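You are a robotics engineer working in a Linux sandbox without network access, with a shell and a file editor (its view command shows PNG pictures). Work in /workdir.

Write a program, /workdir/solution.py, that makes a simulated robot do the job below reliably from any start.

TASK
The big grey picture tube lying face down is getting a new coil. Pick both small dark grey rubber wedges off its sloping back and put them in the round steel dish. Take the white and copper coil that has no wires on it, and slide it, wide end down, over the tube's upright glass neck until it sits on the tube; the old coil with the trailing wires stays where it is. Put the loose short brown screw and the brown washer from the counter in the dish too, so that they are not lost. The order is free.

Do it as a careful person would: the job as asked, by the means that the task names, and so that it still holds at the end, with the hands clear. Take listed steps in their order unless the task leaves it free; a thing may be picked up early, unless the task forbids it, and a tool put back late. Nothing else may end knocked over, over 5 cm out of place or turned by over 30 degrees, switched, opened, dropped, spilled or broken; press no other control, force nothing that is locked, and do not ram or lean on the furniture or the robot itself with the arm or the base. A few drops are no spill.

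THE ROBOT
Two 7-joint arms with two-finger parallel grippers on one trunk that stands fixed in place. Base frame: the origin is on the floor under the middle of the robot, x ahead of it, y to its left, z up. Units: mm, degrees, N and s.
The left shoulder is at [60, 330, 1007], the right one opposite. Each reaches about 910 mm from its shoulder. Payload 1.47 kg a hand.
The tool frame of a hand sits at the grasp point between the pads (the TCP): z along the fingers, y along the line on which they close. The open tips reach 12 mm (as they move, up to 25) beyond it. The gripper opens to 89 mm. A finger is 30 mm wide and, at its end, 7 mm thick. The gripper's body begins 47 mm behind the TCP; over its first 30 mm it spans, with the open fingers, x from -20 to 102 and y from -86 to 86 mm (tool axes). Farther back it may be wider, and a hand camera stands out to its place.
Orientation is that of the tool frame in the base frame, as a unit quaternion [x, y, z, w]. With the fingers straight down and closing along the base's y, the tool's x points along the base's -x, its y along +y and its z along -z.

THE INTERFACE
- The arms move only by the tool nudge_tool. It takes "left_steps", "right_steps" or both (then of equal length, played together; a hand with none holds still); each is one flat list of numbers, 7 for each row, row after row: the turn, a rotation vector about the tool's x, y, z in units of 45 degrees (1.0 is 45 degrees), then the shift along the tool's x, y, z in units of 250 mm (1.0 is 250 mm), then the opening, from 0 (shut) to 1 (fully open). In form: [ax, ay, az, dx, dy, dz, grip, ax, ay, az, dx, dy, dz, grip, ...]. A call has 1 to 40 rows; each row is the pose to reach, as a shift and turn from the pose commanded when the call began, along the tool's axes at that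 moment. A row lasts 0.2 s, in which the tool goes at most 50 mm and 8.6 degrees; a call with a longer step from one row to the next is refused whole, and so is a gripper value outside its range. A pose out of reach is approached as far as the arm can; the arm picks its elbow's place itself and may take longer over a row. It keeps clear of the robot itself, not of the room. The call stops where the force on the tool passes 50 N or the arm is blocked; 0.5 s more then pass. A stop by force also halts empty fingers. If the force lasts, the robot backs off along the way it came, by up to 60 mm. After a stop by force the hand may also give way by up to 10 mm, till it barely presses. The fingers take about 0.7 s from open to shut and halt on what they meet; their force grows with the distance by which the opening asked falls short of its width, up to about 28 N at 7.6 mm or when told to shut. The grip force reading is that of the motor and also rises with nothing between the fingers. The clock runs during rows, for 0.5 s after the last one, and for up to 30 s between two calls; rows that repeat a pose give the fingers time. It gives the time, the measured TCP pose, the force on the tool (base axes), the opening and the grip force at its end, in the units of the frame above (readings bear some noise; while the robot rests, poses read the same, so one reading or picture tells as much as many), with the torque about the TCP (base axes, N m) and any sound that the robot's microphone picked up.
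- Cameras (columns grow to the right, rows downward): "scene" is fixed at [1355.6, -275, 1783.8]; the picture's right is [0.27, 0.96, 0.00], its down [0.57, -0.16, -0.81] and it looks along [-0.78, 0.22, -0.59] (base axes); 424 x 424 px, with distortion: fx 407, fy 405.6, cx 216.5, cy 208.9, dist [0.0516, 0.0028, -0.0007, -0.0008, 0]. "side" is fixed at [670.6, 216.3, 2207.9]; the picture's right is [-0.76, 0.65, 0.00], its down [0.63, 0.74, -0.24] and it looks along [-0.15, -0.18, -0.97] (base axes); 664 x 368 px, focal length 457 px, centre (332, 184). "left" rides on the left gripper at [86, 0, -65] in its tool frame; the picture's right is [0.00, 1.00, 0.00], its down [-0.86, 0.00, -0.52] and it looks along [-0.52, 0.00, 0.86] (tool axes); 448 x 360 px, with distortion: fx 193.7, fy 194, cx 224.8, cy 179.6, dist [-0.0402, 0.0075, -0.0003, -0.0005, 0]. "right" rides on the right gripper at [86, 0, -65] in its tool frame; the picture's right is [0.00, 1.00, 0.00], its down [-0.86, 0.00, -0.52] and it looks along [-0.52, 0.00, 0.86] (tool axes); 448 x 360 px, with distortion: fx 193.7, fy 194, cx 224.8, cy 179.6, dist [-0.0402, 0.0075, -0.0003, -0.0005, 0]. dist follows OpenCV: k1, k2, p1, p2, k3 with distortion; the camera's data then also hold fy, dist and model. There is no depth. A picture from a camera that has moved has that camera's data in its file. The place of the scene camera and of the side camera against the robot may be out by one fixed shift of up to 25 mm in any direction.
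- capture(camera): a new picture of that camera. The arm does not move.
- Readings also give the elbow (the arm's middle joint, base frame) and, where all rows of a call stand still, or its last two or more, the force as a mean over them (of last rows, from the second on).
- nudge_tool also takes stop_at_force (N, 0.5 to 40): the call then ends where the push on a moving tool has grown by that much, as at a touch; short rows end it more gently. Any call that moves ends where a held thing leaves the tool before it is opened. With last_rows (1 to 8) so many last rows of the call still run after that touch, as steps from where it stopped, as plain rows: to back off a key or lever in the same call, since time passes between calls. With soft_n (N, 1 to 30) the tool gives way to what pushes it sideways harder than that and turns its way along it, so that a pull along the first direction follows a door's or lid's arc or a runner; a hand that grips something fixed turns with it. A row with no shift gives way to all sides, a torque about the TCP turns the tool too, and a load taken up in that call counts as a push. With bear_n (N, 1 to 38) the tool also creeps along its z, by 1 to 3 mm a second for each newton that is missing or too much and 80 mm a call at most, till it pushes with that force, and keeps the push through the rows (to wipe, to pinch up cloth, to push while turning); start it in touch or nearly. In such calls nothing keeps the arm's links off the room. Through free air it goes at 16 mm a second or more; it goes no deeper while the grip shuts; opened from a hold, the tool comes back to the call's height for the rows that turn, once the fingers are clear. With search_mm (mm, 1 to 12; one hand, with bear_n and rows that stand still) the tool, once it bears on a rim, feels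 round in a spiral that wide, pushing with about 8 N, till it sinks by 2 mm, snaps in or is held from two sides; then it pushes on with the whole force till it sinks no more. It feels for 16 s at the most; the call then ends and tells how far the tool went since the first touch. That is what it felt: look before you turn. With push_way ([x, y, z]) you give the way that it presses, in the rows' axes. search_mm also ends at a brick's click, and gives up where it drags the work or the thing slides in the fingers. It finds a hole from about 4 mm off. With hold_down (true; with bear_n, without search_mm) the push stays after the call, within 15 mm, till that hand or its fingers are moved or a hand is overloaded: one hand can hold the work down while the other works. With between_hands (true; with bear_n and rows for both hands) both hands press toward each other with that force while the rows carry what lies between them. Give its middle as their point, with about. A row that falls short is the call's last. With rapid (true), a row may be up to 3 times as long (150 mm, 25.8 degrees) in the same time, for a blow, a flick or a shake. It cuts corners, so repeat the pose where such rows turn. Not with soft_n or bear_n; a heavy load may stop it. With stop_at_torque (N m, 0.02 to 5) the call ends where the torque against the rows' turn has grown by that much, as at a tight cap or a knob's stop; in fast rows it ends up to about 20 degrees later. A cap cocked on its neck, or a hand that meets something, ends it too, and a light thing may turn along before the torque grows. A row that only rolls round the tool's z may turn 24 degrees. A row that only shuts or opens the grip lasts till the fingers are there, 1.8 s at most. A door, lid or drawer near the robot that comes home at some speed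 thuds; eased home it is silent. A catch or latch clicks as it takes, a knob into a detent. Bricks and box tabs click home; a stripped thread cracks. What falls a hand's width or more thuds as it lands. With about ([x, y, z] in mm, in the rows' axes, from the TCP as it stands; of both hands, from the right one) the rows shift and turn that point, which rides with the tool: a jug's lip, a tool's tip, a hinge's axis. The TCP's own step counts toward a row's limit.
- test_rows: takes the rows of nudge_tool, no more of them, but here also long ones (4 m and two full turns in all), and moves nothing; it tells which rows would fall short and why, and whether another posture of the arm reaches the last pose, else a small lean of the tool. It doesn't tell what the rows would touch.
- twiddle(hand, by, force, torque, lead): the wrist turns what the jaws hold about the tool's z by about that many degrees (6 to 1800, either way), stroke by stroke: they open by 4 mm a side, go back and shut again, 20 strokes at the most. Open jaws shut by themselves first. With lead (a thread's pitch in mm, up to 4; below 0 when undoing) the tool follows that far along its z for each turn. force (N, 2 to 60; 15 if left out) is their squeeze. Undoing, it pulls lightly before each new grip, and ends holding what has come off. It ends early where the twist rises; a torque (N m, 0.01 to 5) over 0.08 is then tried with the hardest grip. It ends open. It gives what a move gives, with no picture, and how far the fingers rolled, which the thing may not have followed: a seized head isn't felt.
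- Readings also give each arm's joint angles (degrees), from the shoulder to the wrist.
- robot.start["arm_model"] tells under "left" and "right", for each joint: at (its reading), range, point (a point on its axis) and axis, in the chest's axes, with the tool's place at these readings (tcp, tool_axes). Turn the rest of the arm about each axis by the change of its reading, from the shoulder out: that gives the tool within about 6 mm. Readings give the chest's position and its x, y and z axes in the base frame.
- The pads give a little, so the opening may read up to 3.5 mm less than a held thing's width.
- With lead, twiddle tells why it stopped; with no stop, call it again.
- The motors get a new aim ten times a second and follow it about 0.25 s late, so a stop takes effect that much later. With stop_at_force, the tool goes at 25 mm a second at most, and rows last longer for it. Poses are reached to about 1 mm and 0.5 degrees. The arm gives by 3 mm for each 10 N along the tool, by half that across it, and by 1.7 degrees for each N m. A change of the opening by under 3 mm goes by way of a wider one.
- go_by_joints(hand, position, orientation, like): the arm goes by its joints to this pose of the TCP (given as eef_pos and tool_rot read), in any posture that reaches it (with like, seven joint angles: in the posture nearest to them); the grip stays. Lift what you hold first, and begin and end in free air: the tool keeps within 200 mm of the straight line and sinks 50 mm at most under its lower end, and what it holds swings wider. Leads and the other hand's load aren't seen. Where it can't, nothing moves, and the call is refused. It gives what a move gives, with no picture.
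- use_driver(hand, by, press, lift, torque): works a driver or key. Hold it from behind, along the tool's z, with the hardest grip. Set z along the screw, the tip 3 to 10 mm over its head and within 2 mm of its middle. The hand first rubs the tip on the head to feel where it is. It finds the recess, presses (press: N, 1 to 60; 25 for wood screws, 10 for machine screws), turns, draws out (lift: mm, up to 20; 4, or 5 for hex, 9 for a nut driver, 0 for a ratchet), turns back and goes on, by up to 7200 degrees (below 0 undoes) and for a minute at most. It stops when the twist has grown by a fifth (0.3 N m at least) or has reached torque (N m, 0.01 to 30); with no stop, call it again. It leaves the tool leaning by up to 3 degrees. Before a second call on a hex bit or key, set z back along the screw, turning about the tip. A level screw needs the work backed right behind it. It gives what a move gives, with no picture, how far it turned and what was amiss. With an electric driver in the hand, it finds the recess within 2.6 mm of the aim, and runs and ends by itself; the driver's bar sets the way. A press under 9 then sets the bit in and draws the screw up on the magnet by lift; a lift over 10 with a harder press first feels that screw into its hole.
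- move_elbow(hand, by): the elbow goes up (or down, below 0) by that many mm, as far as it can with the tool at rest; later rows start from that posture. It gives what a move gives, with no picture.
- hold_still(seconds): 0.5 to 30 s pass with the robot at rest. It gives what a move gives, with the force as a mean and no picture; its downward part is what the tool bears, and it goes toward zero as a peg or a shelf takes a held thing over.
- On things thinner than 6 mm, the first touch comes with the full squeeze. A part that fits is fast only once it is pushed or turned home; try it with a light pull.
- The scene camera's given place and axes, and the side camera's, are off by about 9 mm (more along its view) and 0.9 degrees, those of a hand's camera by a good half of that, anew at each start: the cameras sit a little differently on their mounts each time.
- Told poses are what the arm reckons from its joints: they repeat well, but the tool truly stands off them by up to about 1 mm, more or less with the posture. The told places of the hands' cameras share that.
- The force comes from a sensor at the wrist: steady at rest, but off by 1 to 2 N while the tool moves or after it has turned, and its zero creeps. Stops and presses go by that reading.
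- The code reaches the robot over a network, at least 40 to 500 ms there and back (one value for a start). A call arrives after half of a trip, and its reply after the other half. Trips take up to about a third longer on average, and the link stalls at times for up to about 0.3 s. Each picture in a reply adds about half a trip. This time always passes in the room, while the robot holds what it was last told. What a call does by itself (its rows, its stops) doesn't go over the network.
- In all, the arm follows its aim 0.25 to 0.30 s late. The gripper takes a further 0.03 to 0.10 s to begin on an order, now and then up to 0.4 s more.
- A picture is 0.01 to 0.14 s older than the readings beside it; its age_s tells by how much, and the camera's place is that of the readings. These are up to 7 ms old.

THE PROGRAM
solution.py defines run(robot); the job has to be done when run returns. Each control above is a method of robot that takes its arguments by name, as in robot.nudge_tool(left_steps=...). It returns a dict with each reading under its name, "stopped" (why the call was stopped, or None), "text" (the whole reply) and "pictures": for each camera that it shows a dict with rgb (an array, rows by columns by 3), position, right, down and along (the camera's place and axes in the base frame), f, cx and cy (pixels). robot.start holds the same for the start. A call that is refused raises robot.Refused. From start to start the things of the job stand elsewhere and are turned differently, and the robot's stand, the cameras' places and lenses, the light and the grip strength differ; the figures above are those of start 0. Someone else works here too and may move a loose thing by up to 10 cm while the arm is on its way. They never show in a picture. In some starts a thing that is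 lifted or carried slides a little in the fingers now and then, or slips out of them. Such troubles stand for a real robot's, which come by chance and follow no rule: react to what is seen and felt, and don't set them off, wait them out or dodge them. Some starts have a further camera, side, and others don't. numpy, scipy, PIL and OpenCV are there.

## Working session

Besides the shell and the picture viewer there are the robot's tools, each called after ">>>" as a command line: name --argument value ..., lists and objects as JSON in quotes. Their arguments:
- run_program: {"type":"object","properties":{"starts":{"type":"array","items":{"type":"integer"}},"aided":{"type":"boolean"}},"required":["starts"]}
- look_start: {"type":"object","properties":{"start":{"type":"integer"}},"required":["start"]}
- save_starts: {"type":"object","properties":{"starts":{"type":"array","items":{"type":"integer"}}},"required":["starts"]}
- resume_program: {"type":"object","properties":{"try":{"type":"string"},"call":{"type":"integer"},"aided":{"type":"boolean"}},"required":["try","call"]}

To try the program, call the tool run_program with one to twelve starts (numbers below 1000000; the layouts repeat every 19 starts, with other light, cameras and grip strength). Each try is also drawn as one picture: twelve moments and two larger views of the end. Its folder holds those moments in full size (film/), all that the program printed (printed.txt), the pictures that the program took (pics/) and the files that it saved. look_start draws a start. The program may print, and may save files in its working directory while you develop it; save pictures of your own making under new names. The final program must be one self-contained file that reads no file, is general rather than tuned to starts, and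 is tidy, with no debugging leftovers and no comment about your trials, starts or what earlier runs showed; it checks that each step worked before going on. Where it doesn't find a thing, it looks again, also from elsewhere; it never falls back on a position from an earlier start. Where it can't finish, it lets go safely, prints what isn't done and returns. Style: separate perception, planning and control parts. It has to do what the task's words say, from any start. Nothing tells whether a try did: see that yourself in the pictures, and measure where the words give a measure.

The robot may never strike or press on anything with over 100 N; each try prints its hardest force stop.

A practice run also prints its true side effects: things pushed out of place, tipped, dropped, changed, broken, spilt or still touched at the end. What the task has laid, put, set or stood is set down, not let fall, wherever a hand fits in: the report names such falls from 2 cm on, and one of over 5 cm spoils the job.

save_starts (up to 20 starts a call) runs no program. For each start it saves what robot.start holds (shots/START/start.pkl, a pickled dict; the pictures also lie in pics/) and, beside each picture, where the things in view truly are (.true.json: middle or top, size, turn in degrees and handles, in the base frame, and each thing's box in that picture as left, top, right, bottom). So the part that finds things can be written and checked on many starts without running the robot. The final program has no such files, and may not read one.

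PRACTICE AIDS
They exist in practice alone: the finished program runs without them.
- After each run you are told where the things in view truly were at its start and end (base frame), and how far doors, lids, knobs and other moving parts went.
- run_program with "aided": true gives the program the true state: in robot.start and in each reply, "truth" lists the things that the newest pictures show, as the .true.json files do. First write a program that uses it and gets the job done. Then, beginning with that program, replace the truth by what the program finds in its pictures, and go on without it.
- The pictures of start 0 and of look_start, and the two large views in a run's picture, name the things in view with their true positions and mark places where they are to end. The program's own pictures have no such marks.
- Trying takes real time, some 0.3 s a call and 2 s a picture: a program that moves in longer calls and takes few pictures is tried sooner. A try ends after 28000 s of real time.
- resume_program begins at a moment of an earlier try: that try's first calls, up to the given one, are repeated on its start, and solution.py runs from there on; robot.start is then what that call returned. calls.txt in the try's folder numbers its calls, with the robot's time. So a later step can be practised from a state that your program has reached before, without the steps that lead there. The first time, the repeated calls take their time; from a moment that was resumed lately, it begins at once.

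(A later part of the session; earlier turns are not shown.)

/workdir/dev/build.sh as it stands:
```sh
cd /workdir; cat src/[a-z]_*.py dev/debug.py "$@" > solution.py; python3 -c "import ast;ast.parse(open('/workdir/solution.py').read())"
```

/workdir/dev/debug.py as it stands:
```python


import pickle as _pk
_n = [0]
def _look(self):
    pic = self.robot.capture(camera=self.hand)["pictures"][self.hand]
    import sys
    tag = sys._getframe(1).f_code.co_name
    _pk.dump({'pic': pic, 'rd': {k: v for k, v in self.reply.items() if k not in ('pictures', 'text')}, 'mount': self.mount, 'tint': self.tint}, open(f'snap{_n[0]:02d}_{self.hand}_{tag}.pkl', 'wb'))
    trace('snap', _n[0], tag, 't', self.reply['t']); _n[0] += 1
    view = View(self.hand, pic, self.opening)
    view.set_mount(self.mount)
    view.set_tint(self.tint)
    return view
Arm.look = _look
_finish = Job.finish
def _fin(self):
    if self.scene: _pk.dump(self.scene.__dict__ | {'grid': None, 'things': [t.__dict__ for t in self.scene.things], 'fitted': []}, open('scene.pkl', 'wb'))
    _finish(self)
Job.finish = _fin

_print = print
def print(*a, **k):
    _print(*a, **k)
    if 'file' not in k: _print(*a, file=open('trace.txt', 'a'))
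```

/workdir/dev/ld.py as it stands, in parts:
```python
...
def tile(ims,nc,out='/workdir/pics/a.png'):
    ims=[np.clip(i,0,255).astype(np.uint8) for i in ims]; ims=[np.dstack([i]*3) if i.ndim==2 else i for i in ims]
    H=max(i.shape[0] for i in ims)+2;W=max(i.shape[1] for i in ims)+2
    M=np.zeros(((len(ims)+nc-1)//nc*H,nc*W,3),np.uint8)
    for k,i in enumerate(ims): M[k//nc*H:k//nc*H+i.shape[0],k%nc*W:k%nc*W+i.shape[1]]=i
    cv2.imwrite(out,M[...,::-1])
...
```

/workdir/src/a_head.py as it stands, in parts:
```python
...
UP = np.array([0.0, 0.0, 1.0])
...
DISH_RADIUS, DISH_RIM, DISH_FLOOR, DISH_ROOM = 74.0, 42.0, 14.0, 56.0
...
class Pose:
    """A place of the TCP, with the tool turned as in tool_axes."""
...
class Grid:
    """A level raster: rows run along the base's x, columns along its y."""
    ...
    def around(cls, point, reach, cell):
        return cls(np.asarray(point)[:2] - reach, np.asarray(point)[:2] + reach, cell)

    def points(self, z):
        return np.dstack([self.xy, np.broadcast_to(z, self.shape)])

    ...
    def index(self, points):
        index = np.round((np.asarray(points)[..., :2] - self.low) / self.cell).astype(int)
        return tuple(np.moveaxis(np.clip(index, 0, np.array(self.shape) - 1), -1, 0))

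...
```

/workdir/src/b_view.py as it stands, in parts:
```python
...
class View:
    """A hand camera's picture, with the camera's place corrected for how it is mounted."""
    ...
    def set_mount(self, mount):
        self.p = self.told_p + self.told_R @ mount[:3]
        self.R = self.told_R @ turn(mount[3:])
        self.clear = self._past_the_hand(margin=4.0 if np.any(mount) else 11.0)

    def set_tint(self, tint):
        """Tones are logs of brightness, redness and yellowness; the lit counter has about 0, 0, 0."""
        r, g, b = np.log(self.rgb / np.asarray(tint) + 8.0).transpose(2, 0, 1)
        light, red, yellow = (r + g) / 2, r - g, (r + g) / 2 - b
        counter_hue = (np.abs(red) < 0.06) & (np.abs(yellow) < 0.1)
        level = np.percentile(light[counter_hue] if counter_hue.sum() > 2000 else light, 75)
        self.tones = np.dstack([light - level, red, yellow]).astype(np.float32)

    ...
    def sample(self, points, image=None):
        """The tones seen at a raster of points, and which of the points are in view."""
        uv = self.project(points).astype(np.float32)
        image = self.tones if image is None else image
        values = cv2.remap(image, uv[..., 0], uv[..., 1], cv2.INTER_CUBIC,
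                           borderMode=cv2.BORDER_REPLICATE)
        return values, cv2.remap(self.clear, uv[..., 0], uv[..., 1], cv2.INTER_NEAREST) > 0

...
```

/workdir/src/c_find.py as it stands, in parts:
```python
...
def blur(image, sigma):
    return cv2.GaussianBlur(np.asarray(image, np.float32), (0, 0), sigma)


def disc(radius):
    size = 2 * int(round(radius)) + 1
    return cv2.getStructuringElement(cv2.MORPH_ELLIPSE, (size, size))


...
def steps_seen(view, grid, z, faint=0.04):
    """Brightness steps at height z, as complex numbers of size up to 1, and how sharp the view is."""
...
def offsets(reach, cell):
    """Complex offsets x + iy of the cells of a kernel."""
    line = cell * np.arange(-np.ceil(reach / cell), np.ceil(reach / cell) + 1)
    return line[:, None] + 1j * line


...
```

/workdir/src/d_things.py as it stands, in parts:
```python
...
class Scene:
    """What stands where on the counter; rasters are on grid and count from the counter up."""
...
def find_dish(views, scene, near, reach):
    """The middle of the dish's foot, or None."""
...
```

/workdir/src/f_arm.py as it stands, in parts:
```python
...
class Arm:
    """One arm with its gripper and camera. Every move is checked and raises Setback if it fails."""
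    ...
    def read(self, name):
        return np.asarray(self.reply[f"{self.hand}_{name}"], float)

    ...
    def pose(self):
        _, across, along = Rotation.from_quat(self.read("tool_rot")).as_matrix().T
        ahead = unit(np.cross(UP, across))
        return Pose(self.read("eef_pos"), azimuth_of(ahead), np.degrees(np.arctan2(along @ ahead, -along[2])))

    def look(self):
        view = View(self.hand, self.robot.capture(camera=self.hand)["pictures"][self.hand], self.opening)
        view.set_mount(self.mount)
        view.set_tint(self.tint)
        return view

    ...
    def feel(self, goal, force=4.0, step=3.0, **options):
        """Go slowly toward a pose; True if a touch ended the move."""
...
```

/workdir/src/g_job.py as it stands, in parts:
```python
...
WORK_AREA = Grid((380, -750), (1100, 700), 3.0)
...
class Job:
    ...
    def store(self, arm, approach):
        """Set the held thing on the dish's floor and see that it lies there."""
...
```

View /workdir/pics/a.png

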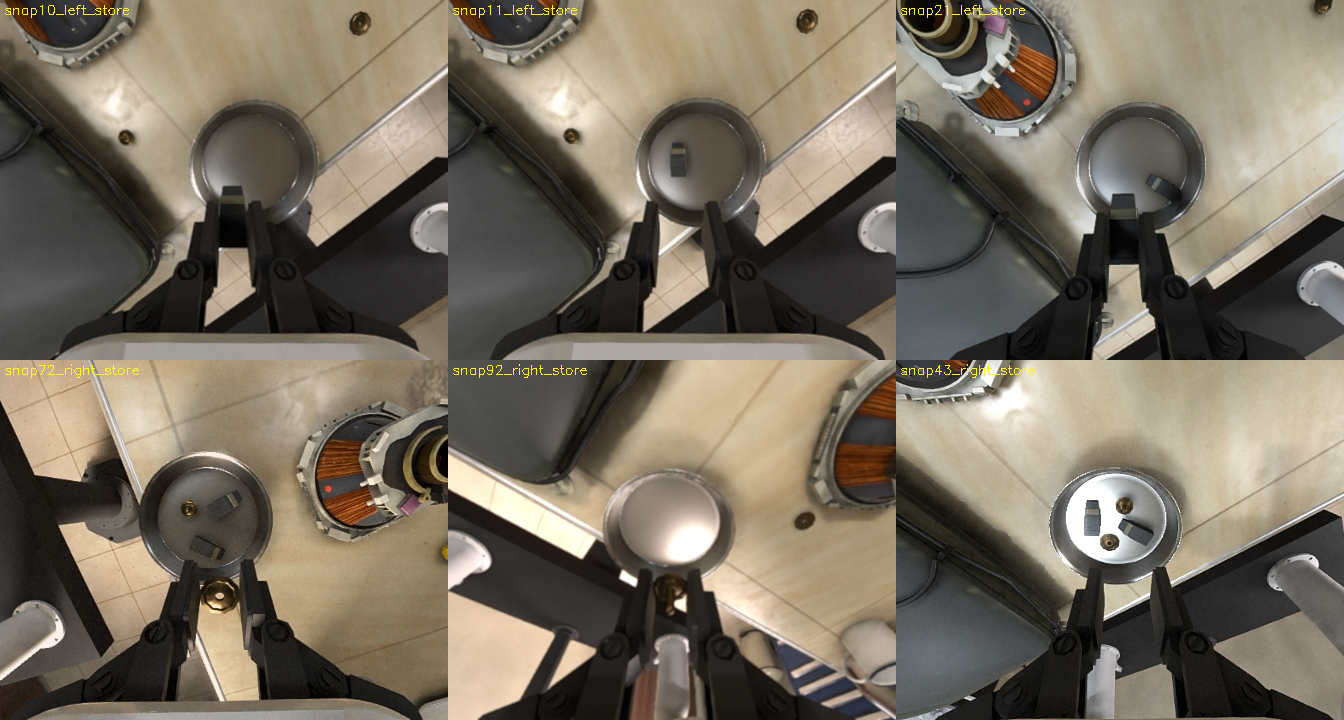

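```bash
cd /workdir; awk '$2>70 && $2<90' runs/011_start24/calls.txt | tr '\n' ';'; cat > dev/x3.py <<'E'


def run(robot):
    hand = "left"
    arm = Arm(robot, hand); arm.asked_opening = 0.0
    def show(tag):
        r = arm.reply; p = arm.pose
        print(tag, r['t'], r[hand + '_eef_pos'], r[hand + '_force'], r[hand + '_moment'], r[hand + '_opening'], r[hand + '_joint angles'], (r['stopped'] or '')[:20])
    show('start')
    p = arm.pose
    for k in range(3):
        arm.feel(Pose(np.array([515.0, -64, 936]), p.azimuth, p.tilt)); show(k)
    robot.capture(camera='scene'); arm.look()
    arm.reply = robot.nudge_tool(left_steps=[0, 0, 0, *(-UP @ arm.pose.R * 3 / 250), 0] * 3); show('press')
    arm.reply = robot.nudge_tool(left_steps=[0, 0, 0, *(-UP @ arm.pose.R * 3 / 250), 0] * 3); show('press')
E
sh dev/build.sh dev/x3.py
```

```text
33 71.6 s nudge_tool;34 76.9 s nudge_tool;35 77.0 s capture;36 81.6 s nudge_tool;37 84.2 s nudge_tool;38 85.3 s nudge_tool;39 88.2 s nudge_tool;40 88.3 s capture;
```

>>> resume_program --try "011_start24" --call 36

```text
start 24: the program ran to its end; ended at 91 s after 7 calls; force stops 0; side effects: wedge is still touched; screw dish is still touched; picture: runs/023_start24/film.png
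truly, at the start (base frame, mm): rubber wedge middle [573.0, 327.0, 1050.0], turned 163.0 degrees; steel parts dish middle [497.0, -81.0, 921.0], turned 111.0 degrees; rubber wedge middle [626.0, 216.0, 1052.0], turned -112.0 degrees; spare yoke middle [798.0, -48.0, 955.0], turned -11.0 degrees; picture tube middle [687.0, 296.0, 1066.0], turned -90.0 degrees; tube screw middle [632.0, 21.0, 911.0], turned 141.0 degrees; tube washer middle [542.0, -295.0, 901.0], turned -17.0 degrees; lid middle [640.0, -505.0, 1110.0], turned -90.0 degrees; enamel mug middle [520.0, -505.0, 940.0], turned -180.0 degrees; kettle lid middle [528.0, -655.0, 1037.0], turned 180.0 degrees; water bottle middle [640.0, -505.0, 1006.0], turned -90.0 degrees
truly, at the end (base frame, mm): rubber wedge middle [524.0, -70.0, 921.0], turned 140.0 degrees; steel parts dish middle [497.0, -81.0, 921.0], turned 111.0 degrees; rubber wedge middle [626.0, 216.0, 1052.0], turned -112.0 degrees; spare yoke middle [798.0, -48.0, 955.0], turned -11.0 degrees; picture tube middle [687.0, 296.0, 1066.0], turned -90.0 degrees; tube screw middle [632.0, 21.0, 911.0], turned 141.0 degrees; tube washer middle [542.0, -295.0, 901.0], turned -17.0 degrees; lid middle [640.0, -505.0, 1110.0], turned -90.0 degrees; cross-head screwdriver middle [903.0, -310.0, 913.0], turned 0.0 degrees; flat screwdriver middle [958.0, -250.0, 913.0], turned 0.0 degrees; enamel mug middle [520.0, -505.0, 940.0], turned -180.0 degrees; kettle lid middle [528.0, -655.0, 1037.0], turned 180.0 degrees
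start 81.6 [514.7, -63.9, 983.4] [0.1, 0.1, -0.2] [-0.02, 0.0, -0.01] 19.2 [-81.2, -23.5, 114.4, 106.1, 30.9, 46.5, -19.7] 
0 85.5 [515.6, -63.3, 943.1] [-0.1, -0.4, 1.0] [0.05, 0.02, 0.0] 19.2 [-83.8, -26.3, 118.0, 109.1, 35.8, 41.8, -23.3] stopped in row 16 (l
1 86.6 [515.7, -63.1, 943.1] [-0.1, 0.8, 0.1] [-0.06, -0.01, -0.01] 19.2 [-83.5, -26.4, 117.8, 109.3, 35.7, 41.5, -23.1] stopped in row 2 (le
2 87.8 [515.5, -63.5, 943.1] [0.0, 0.4, 0.7] [-0.02, 0.02, -0.01] 19.2 [-83.5, -26.5, 117.8, 109.2, 35.8, 41.6, -23.2] stopped in row 3 (le
press 89.5 [515.8, -63.6, 943.0] [-1.8, 1.9, 5.4] [-0.04, 0.12, -0.06] 18.7 [-83.6, -26.5, 117.9, 109.3, 36.0, 41.4, -23.4] 
press 90.8 [515.9, -63.6, 942.8] [-4.2, 2.6, 9.8] [0.04, 0.1, -0.04] 18.7 [-83.7, -26.5, 117.9, 109.2, 36.1, 41.4, -23.5]
```

```bash
cd /workdir
python3 - <<'E'
exec(open('dev/ld.py').read())
def lv(f):
    d=pickle.load(open(f,'rb')); h='left' if '_left' in os.path.basename(f) else 'right'
    v=View(h,d['pic'],d['rd'][h+'_opening']); v.set_mount(d['mount']); v.set_tint(d['tint']); return v
ims=[]
for f,c,z in (('runs/011_start27/snap24*',(752,-221),914),('runs/011_start27/snap89*',(752,-221),914),('runs/011_start21/snap80*',(721,-131),914),('runs/011_start21/snap98*',(721,-131),987)):
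    v=lv(glob.glob(f)[0]); g=Grid.around(c,100,0.6)
    im,seen=v.sample(g.points(z),v.rgb.astype(np.float32)); im=np.ascontiguousarray(np.clip(im*seen[...,None],0,255).astype(np.uint8))
    for R in (60,73,83): cv2.circle(im,(167,167),int(R/0.6),(0,255,0),1)
    ims.append(im)
tile(ims,4)
E
```

```text
(no output)
```

View /workdir/pics/a.png

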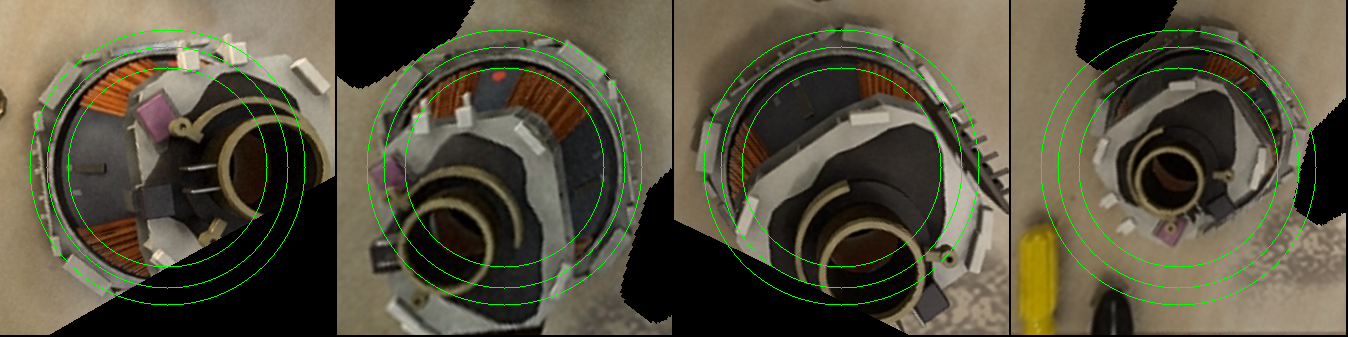

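```bash
cd /workdir; cat >> dev/ld.py <<'E'
def lv(f):
    f=glob.glob(f if f.endswith('.pkl') else f+'*')[0]
    d=pickle.load(open(f,'rb')); h='left' if '_left' in os.path.basename(f) else 'right'
    v=View(h,d['pic'],d['rd'][h+'_opening']); v.set_mount(d['mount']); v.set_tint(d['tint']); v.rd=d['rd']; return v
def lscene(run):
    d=pickle.load(open(run+'/scene.pkl','rb')); d['grid']=WORK_AREA; d['things']=[]
    return Scene(**{k:v for k,v in d.items() if k in Scene.__dataclass_fields__ and k!='stored' and k!='contents'})
E
cat > dev/t13.py <<'E'
exec(open('/workdir/dev/ld.py').read())
G=Grid.around((0,0),66,1.0)
def contents(view,dish):
    grid=Grid.around(dish,66,1.0)
    steps,seen=steps_seen(view,grid,dish[2]+DISH_FLOOR+3,faint=0.06)
    at=offsets(66,1.0)
    along=np.abs((steps*np.exp(-1j*np.angle(at))).imag)
    e=np.where(np.abs(at)<50,np.abs(steps),along)*(np.abs(at)<58)*(seen>0)
    m=np.uint8(e>0.42)
    m=cv2.morphologyEx(m,cv2.MORPH_CLOSE,disc(7))
    m=cv2.morphologyEx(np.uint8(ndimage.binary_fill_holes(m)),cv2.MORPH_OPEN,disc(5))
    return m,e,seen>0
ims=[]
for run in sorted(glob.glob('/workdir/runs/01[01]_*')):
    sc=lscene(run); out=[]
    for f in sorted(glob.glob(run+'/snap*store.pkl'),key=lambda f:int(os.path.basename(f).split('_')[0][4:])):
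        v=lv(f); 
        import io,contextlib
        with contextlib.redirect_stdout(io.StringIO()): dish=find_dish([v],sc,sc.dish,60)
        m,e,seen=contents(v,dish); out.append(int(m.sum()))
        im,_=v.sample(Grid.around(dish,66,1.0).points(dish[2]+17),v.rgb.astype(np.float32))
        im[(m>0)&~ndimage.binary_erosion(m)]=(255,0,0); im[~seen]*=0.4; ims.append(im)
    print(run[-8:],out)
tile(ims[:48],10)
E
python3 dev/t13.py
```

```text
0_start3 [1487, 1603, 2782, 3306, 3499, 4418, 4445, 5290]
_start19 [1524, 2488, 4083, 3632, 3718, 4235, 5798]
_start20 [1016, 2488, 1979, 3922, 3757, 4926, 5319, 5362]
_start21 [89, 833, 662, 1518]
_start23 [1954, 1734, 8400, 8325, 4242, 4666, 4779, 5680]
_start24 [1239, 2352, 5454, 6132, 6175, 5990, 6104, 6770]
_start27 [5498, 5108, 8590, 8421, 5498, 6470, 7314]
```

View /workdir/pics/a.png

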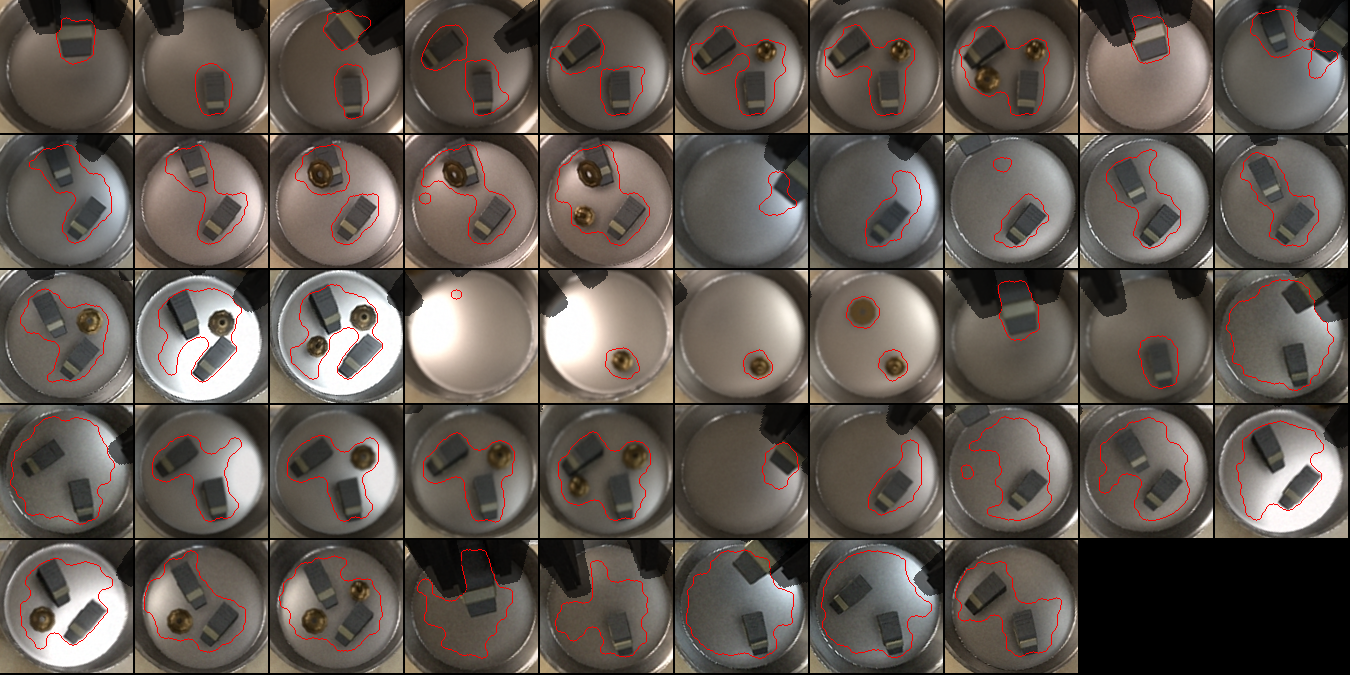

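```bash
cd /workdir; python3 - <<'E'
s=open('dev/t13.py').read()
a=s.index('def contents'); b=s.index('ims=[]')
s=s[:a]+'''def contents(view,dish):
    grid=Grid.around(dish,66,1.0)
    tones,seen=view.sample(grid.points(dish[2]+DISH_FLOOR+2))
    tones=blur(tones,1.2); at=offsets(66,1.0)/60
    floor=seen&(np.abs(at)<54/60)
    basis=np.stack([at.real**i*at.imag**j for i in range(4) for j in range(4-i)],-1)
    use=floor&(tones[...,0]>cv2.morphologyEx(tones[...,0],cv2.MORPH_CLOSE,disc(16))-0.1)
    for _ in range(5):
        darker,_,yellower=((basis@np.linalg.lstsq(basis[use],tones[use],rcond=None)[0]-tones)*[1,1,-1]).transpose(2,0,1)
        off=np.maximum(darker,np.abs(yellower)*1.3)
        use=floor&(cv2.dilate(np.uint8(off>0.12),disc(2))==0)
    m=cv2.morphologyEx(np.uint8((off>0.17)&floor),cv2.MORPH_CLOSE,disc(4))
    m=cv2.morphologyEx(np.uint8(ndimage.binary_fill_holes(m)),cv2.MORPH_OPEN,disc(5))
    return m,off,seen
'''+s[b:]
open('dev/t13.py','w').write(s)
E
python3 dev/t13.py
```

```text
0_start3 [998, 1066, 1578, 2226, 2310, 2892, 3326, 3913]
_start19 [1067, 1357, 1959, 2046, 2555, 2529, 2963]
_start20 [433, 1115, 1235, 2292, 2157, 2859, 3171, 3694]
_start21 [0, 490, 465, 1077]
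_start23 [1195, 1146, 1853, 2231, 2361, 2971, 3226, 3650]
_start24 [563, 1050, 1181, 2300, 2479, 3153, 3011, 3377]
_start27 [1504, 953, 2020, 2256, 2472, 3039, 2563]
```

View /workdir/pics/a.png

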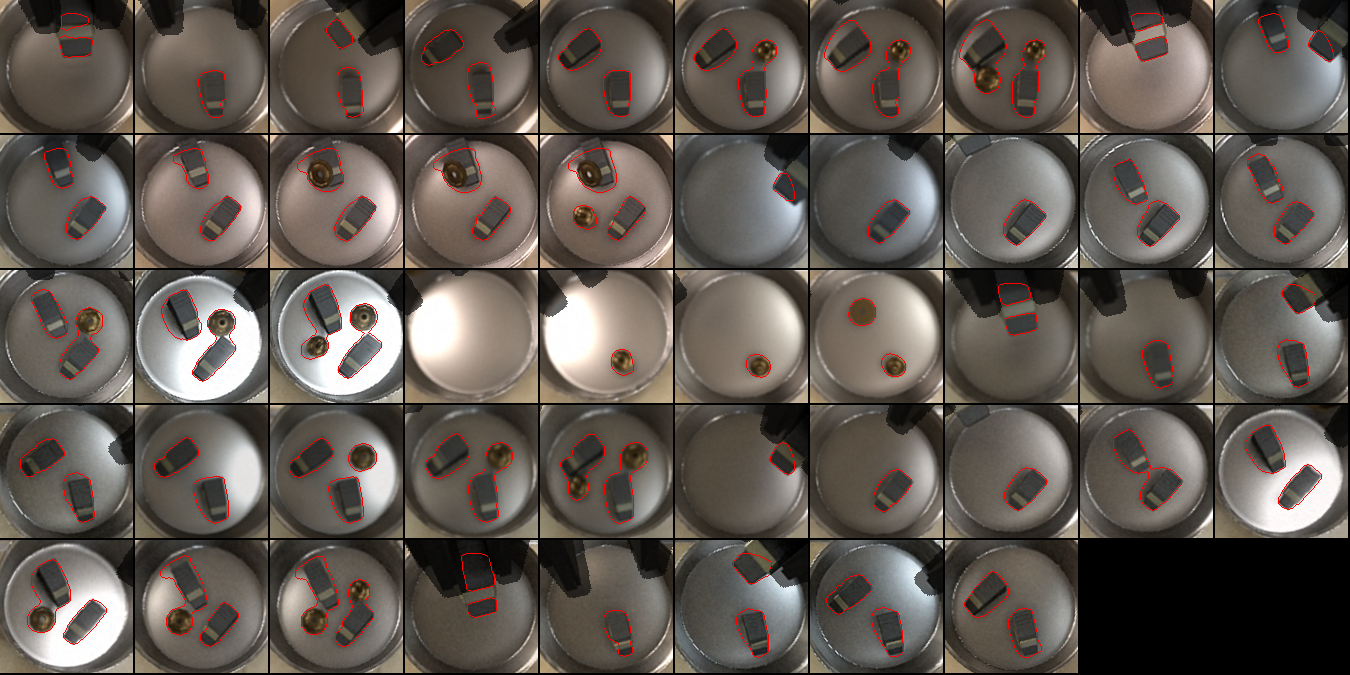

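```bash
cd /workdir; python3 - <<'E'
s=open('dev/t13.py').read()
s=s.replace("darker,_,yellower=((basis@np.linalg.lstsq(basis[use],tones[use],rcond=None)[0]-tones)*[1,1,-1])","darker,redder,yellower=((basis@np.linalg.lstsq(basis[use],tones[use],rcond=None)[0]-tones)*[1,-1,-1])")
s=s.replace("    return m,off,seen","""    b=cv2.morphologyEx(np.uint8((yellower+redder>TH)&floor),cv2.MORPH_OPEN,disc(1))
    b=cv2.morphologyEx(b,cv2.MORPH_CLOSE,disc(3))
    b=cv2.morphologyEx(np.uint8(ndimage.binary_fill_holes(b)),cv2.MORPH_OPEN,disc(6))
    w=cv2.morphologyEx(m&~cv2.dilate(b,disc(4)),cv2.MORPH_OPEN,disc(6))
    return b,w,seen""").replace("out.append(int(m.sum()))","out.append((int(e.sum()),int(m.sum())))")
s='TH=0.18\n'+s
open('dev/t13.py','w').write(s)
E
python3 dev/t13.py
```

```text
0_start3 [(936, 0), (1057, 0), (1568, 0), (2210, 0), (2296, 0), (2351, 382), (2779, 387), (2653, 979)]
_start19 [(1049, 0), (1337, 0), (1949, 0), (2023, 0), (1116, 622), (1165, 557), (1109, 947)]
_start20 [(407, 0), (1105, 0), (1232, 0), (2272, 0), (2143, 0), (2185, 595), (2498, 456), (2468, 801)]
_start21 [(0, 0), (0, 360), (0, 354), (0, 914)]
_start23 [(1171, 0), (1146, 0), (1844, 0), (2217, 0), (2353, 0), (2322, 468), (2545, 542), (2426, 915)]
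_start24 [(559, 0), (1043, 0), (1181, 0), (2280, 0), (2464, 0), (2432, 524), (2323, 540), (2200, 917)]
_start27 [(1474, 0), (935, 0), (1645, 159), (2244, 0), (2461, 0), (2483, 391), (2033, 391)]
```

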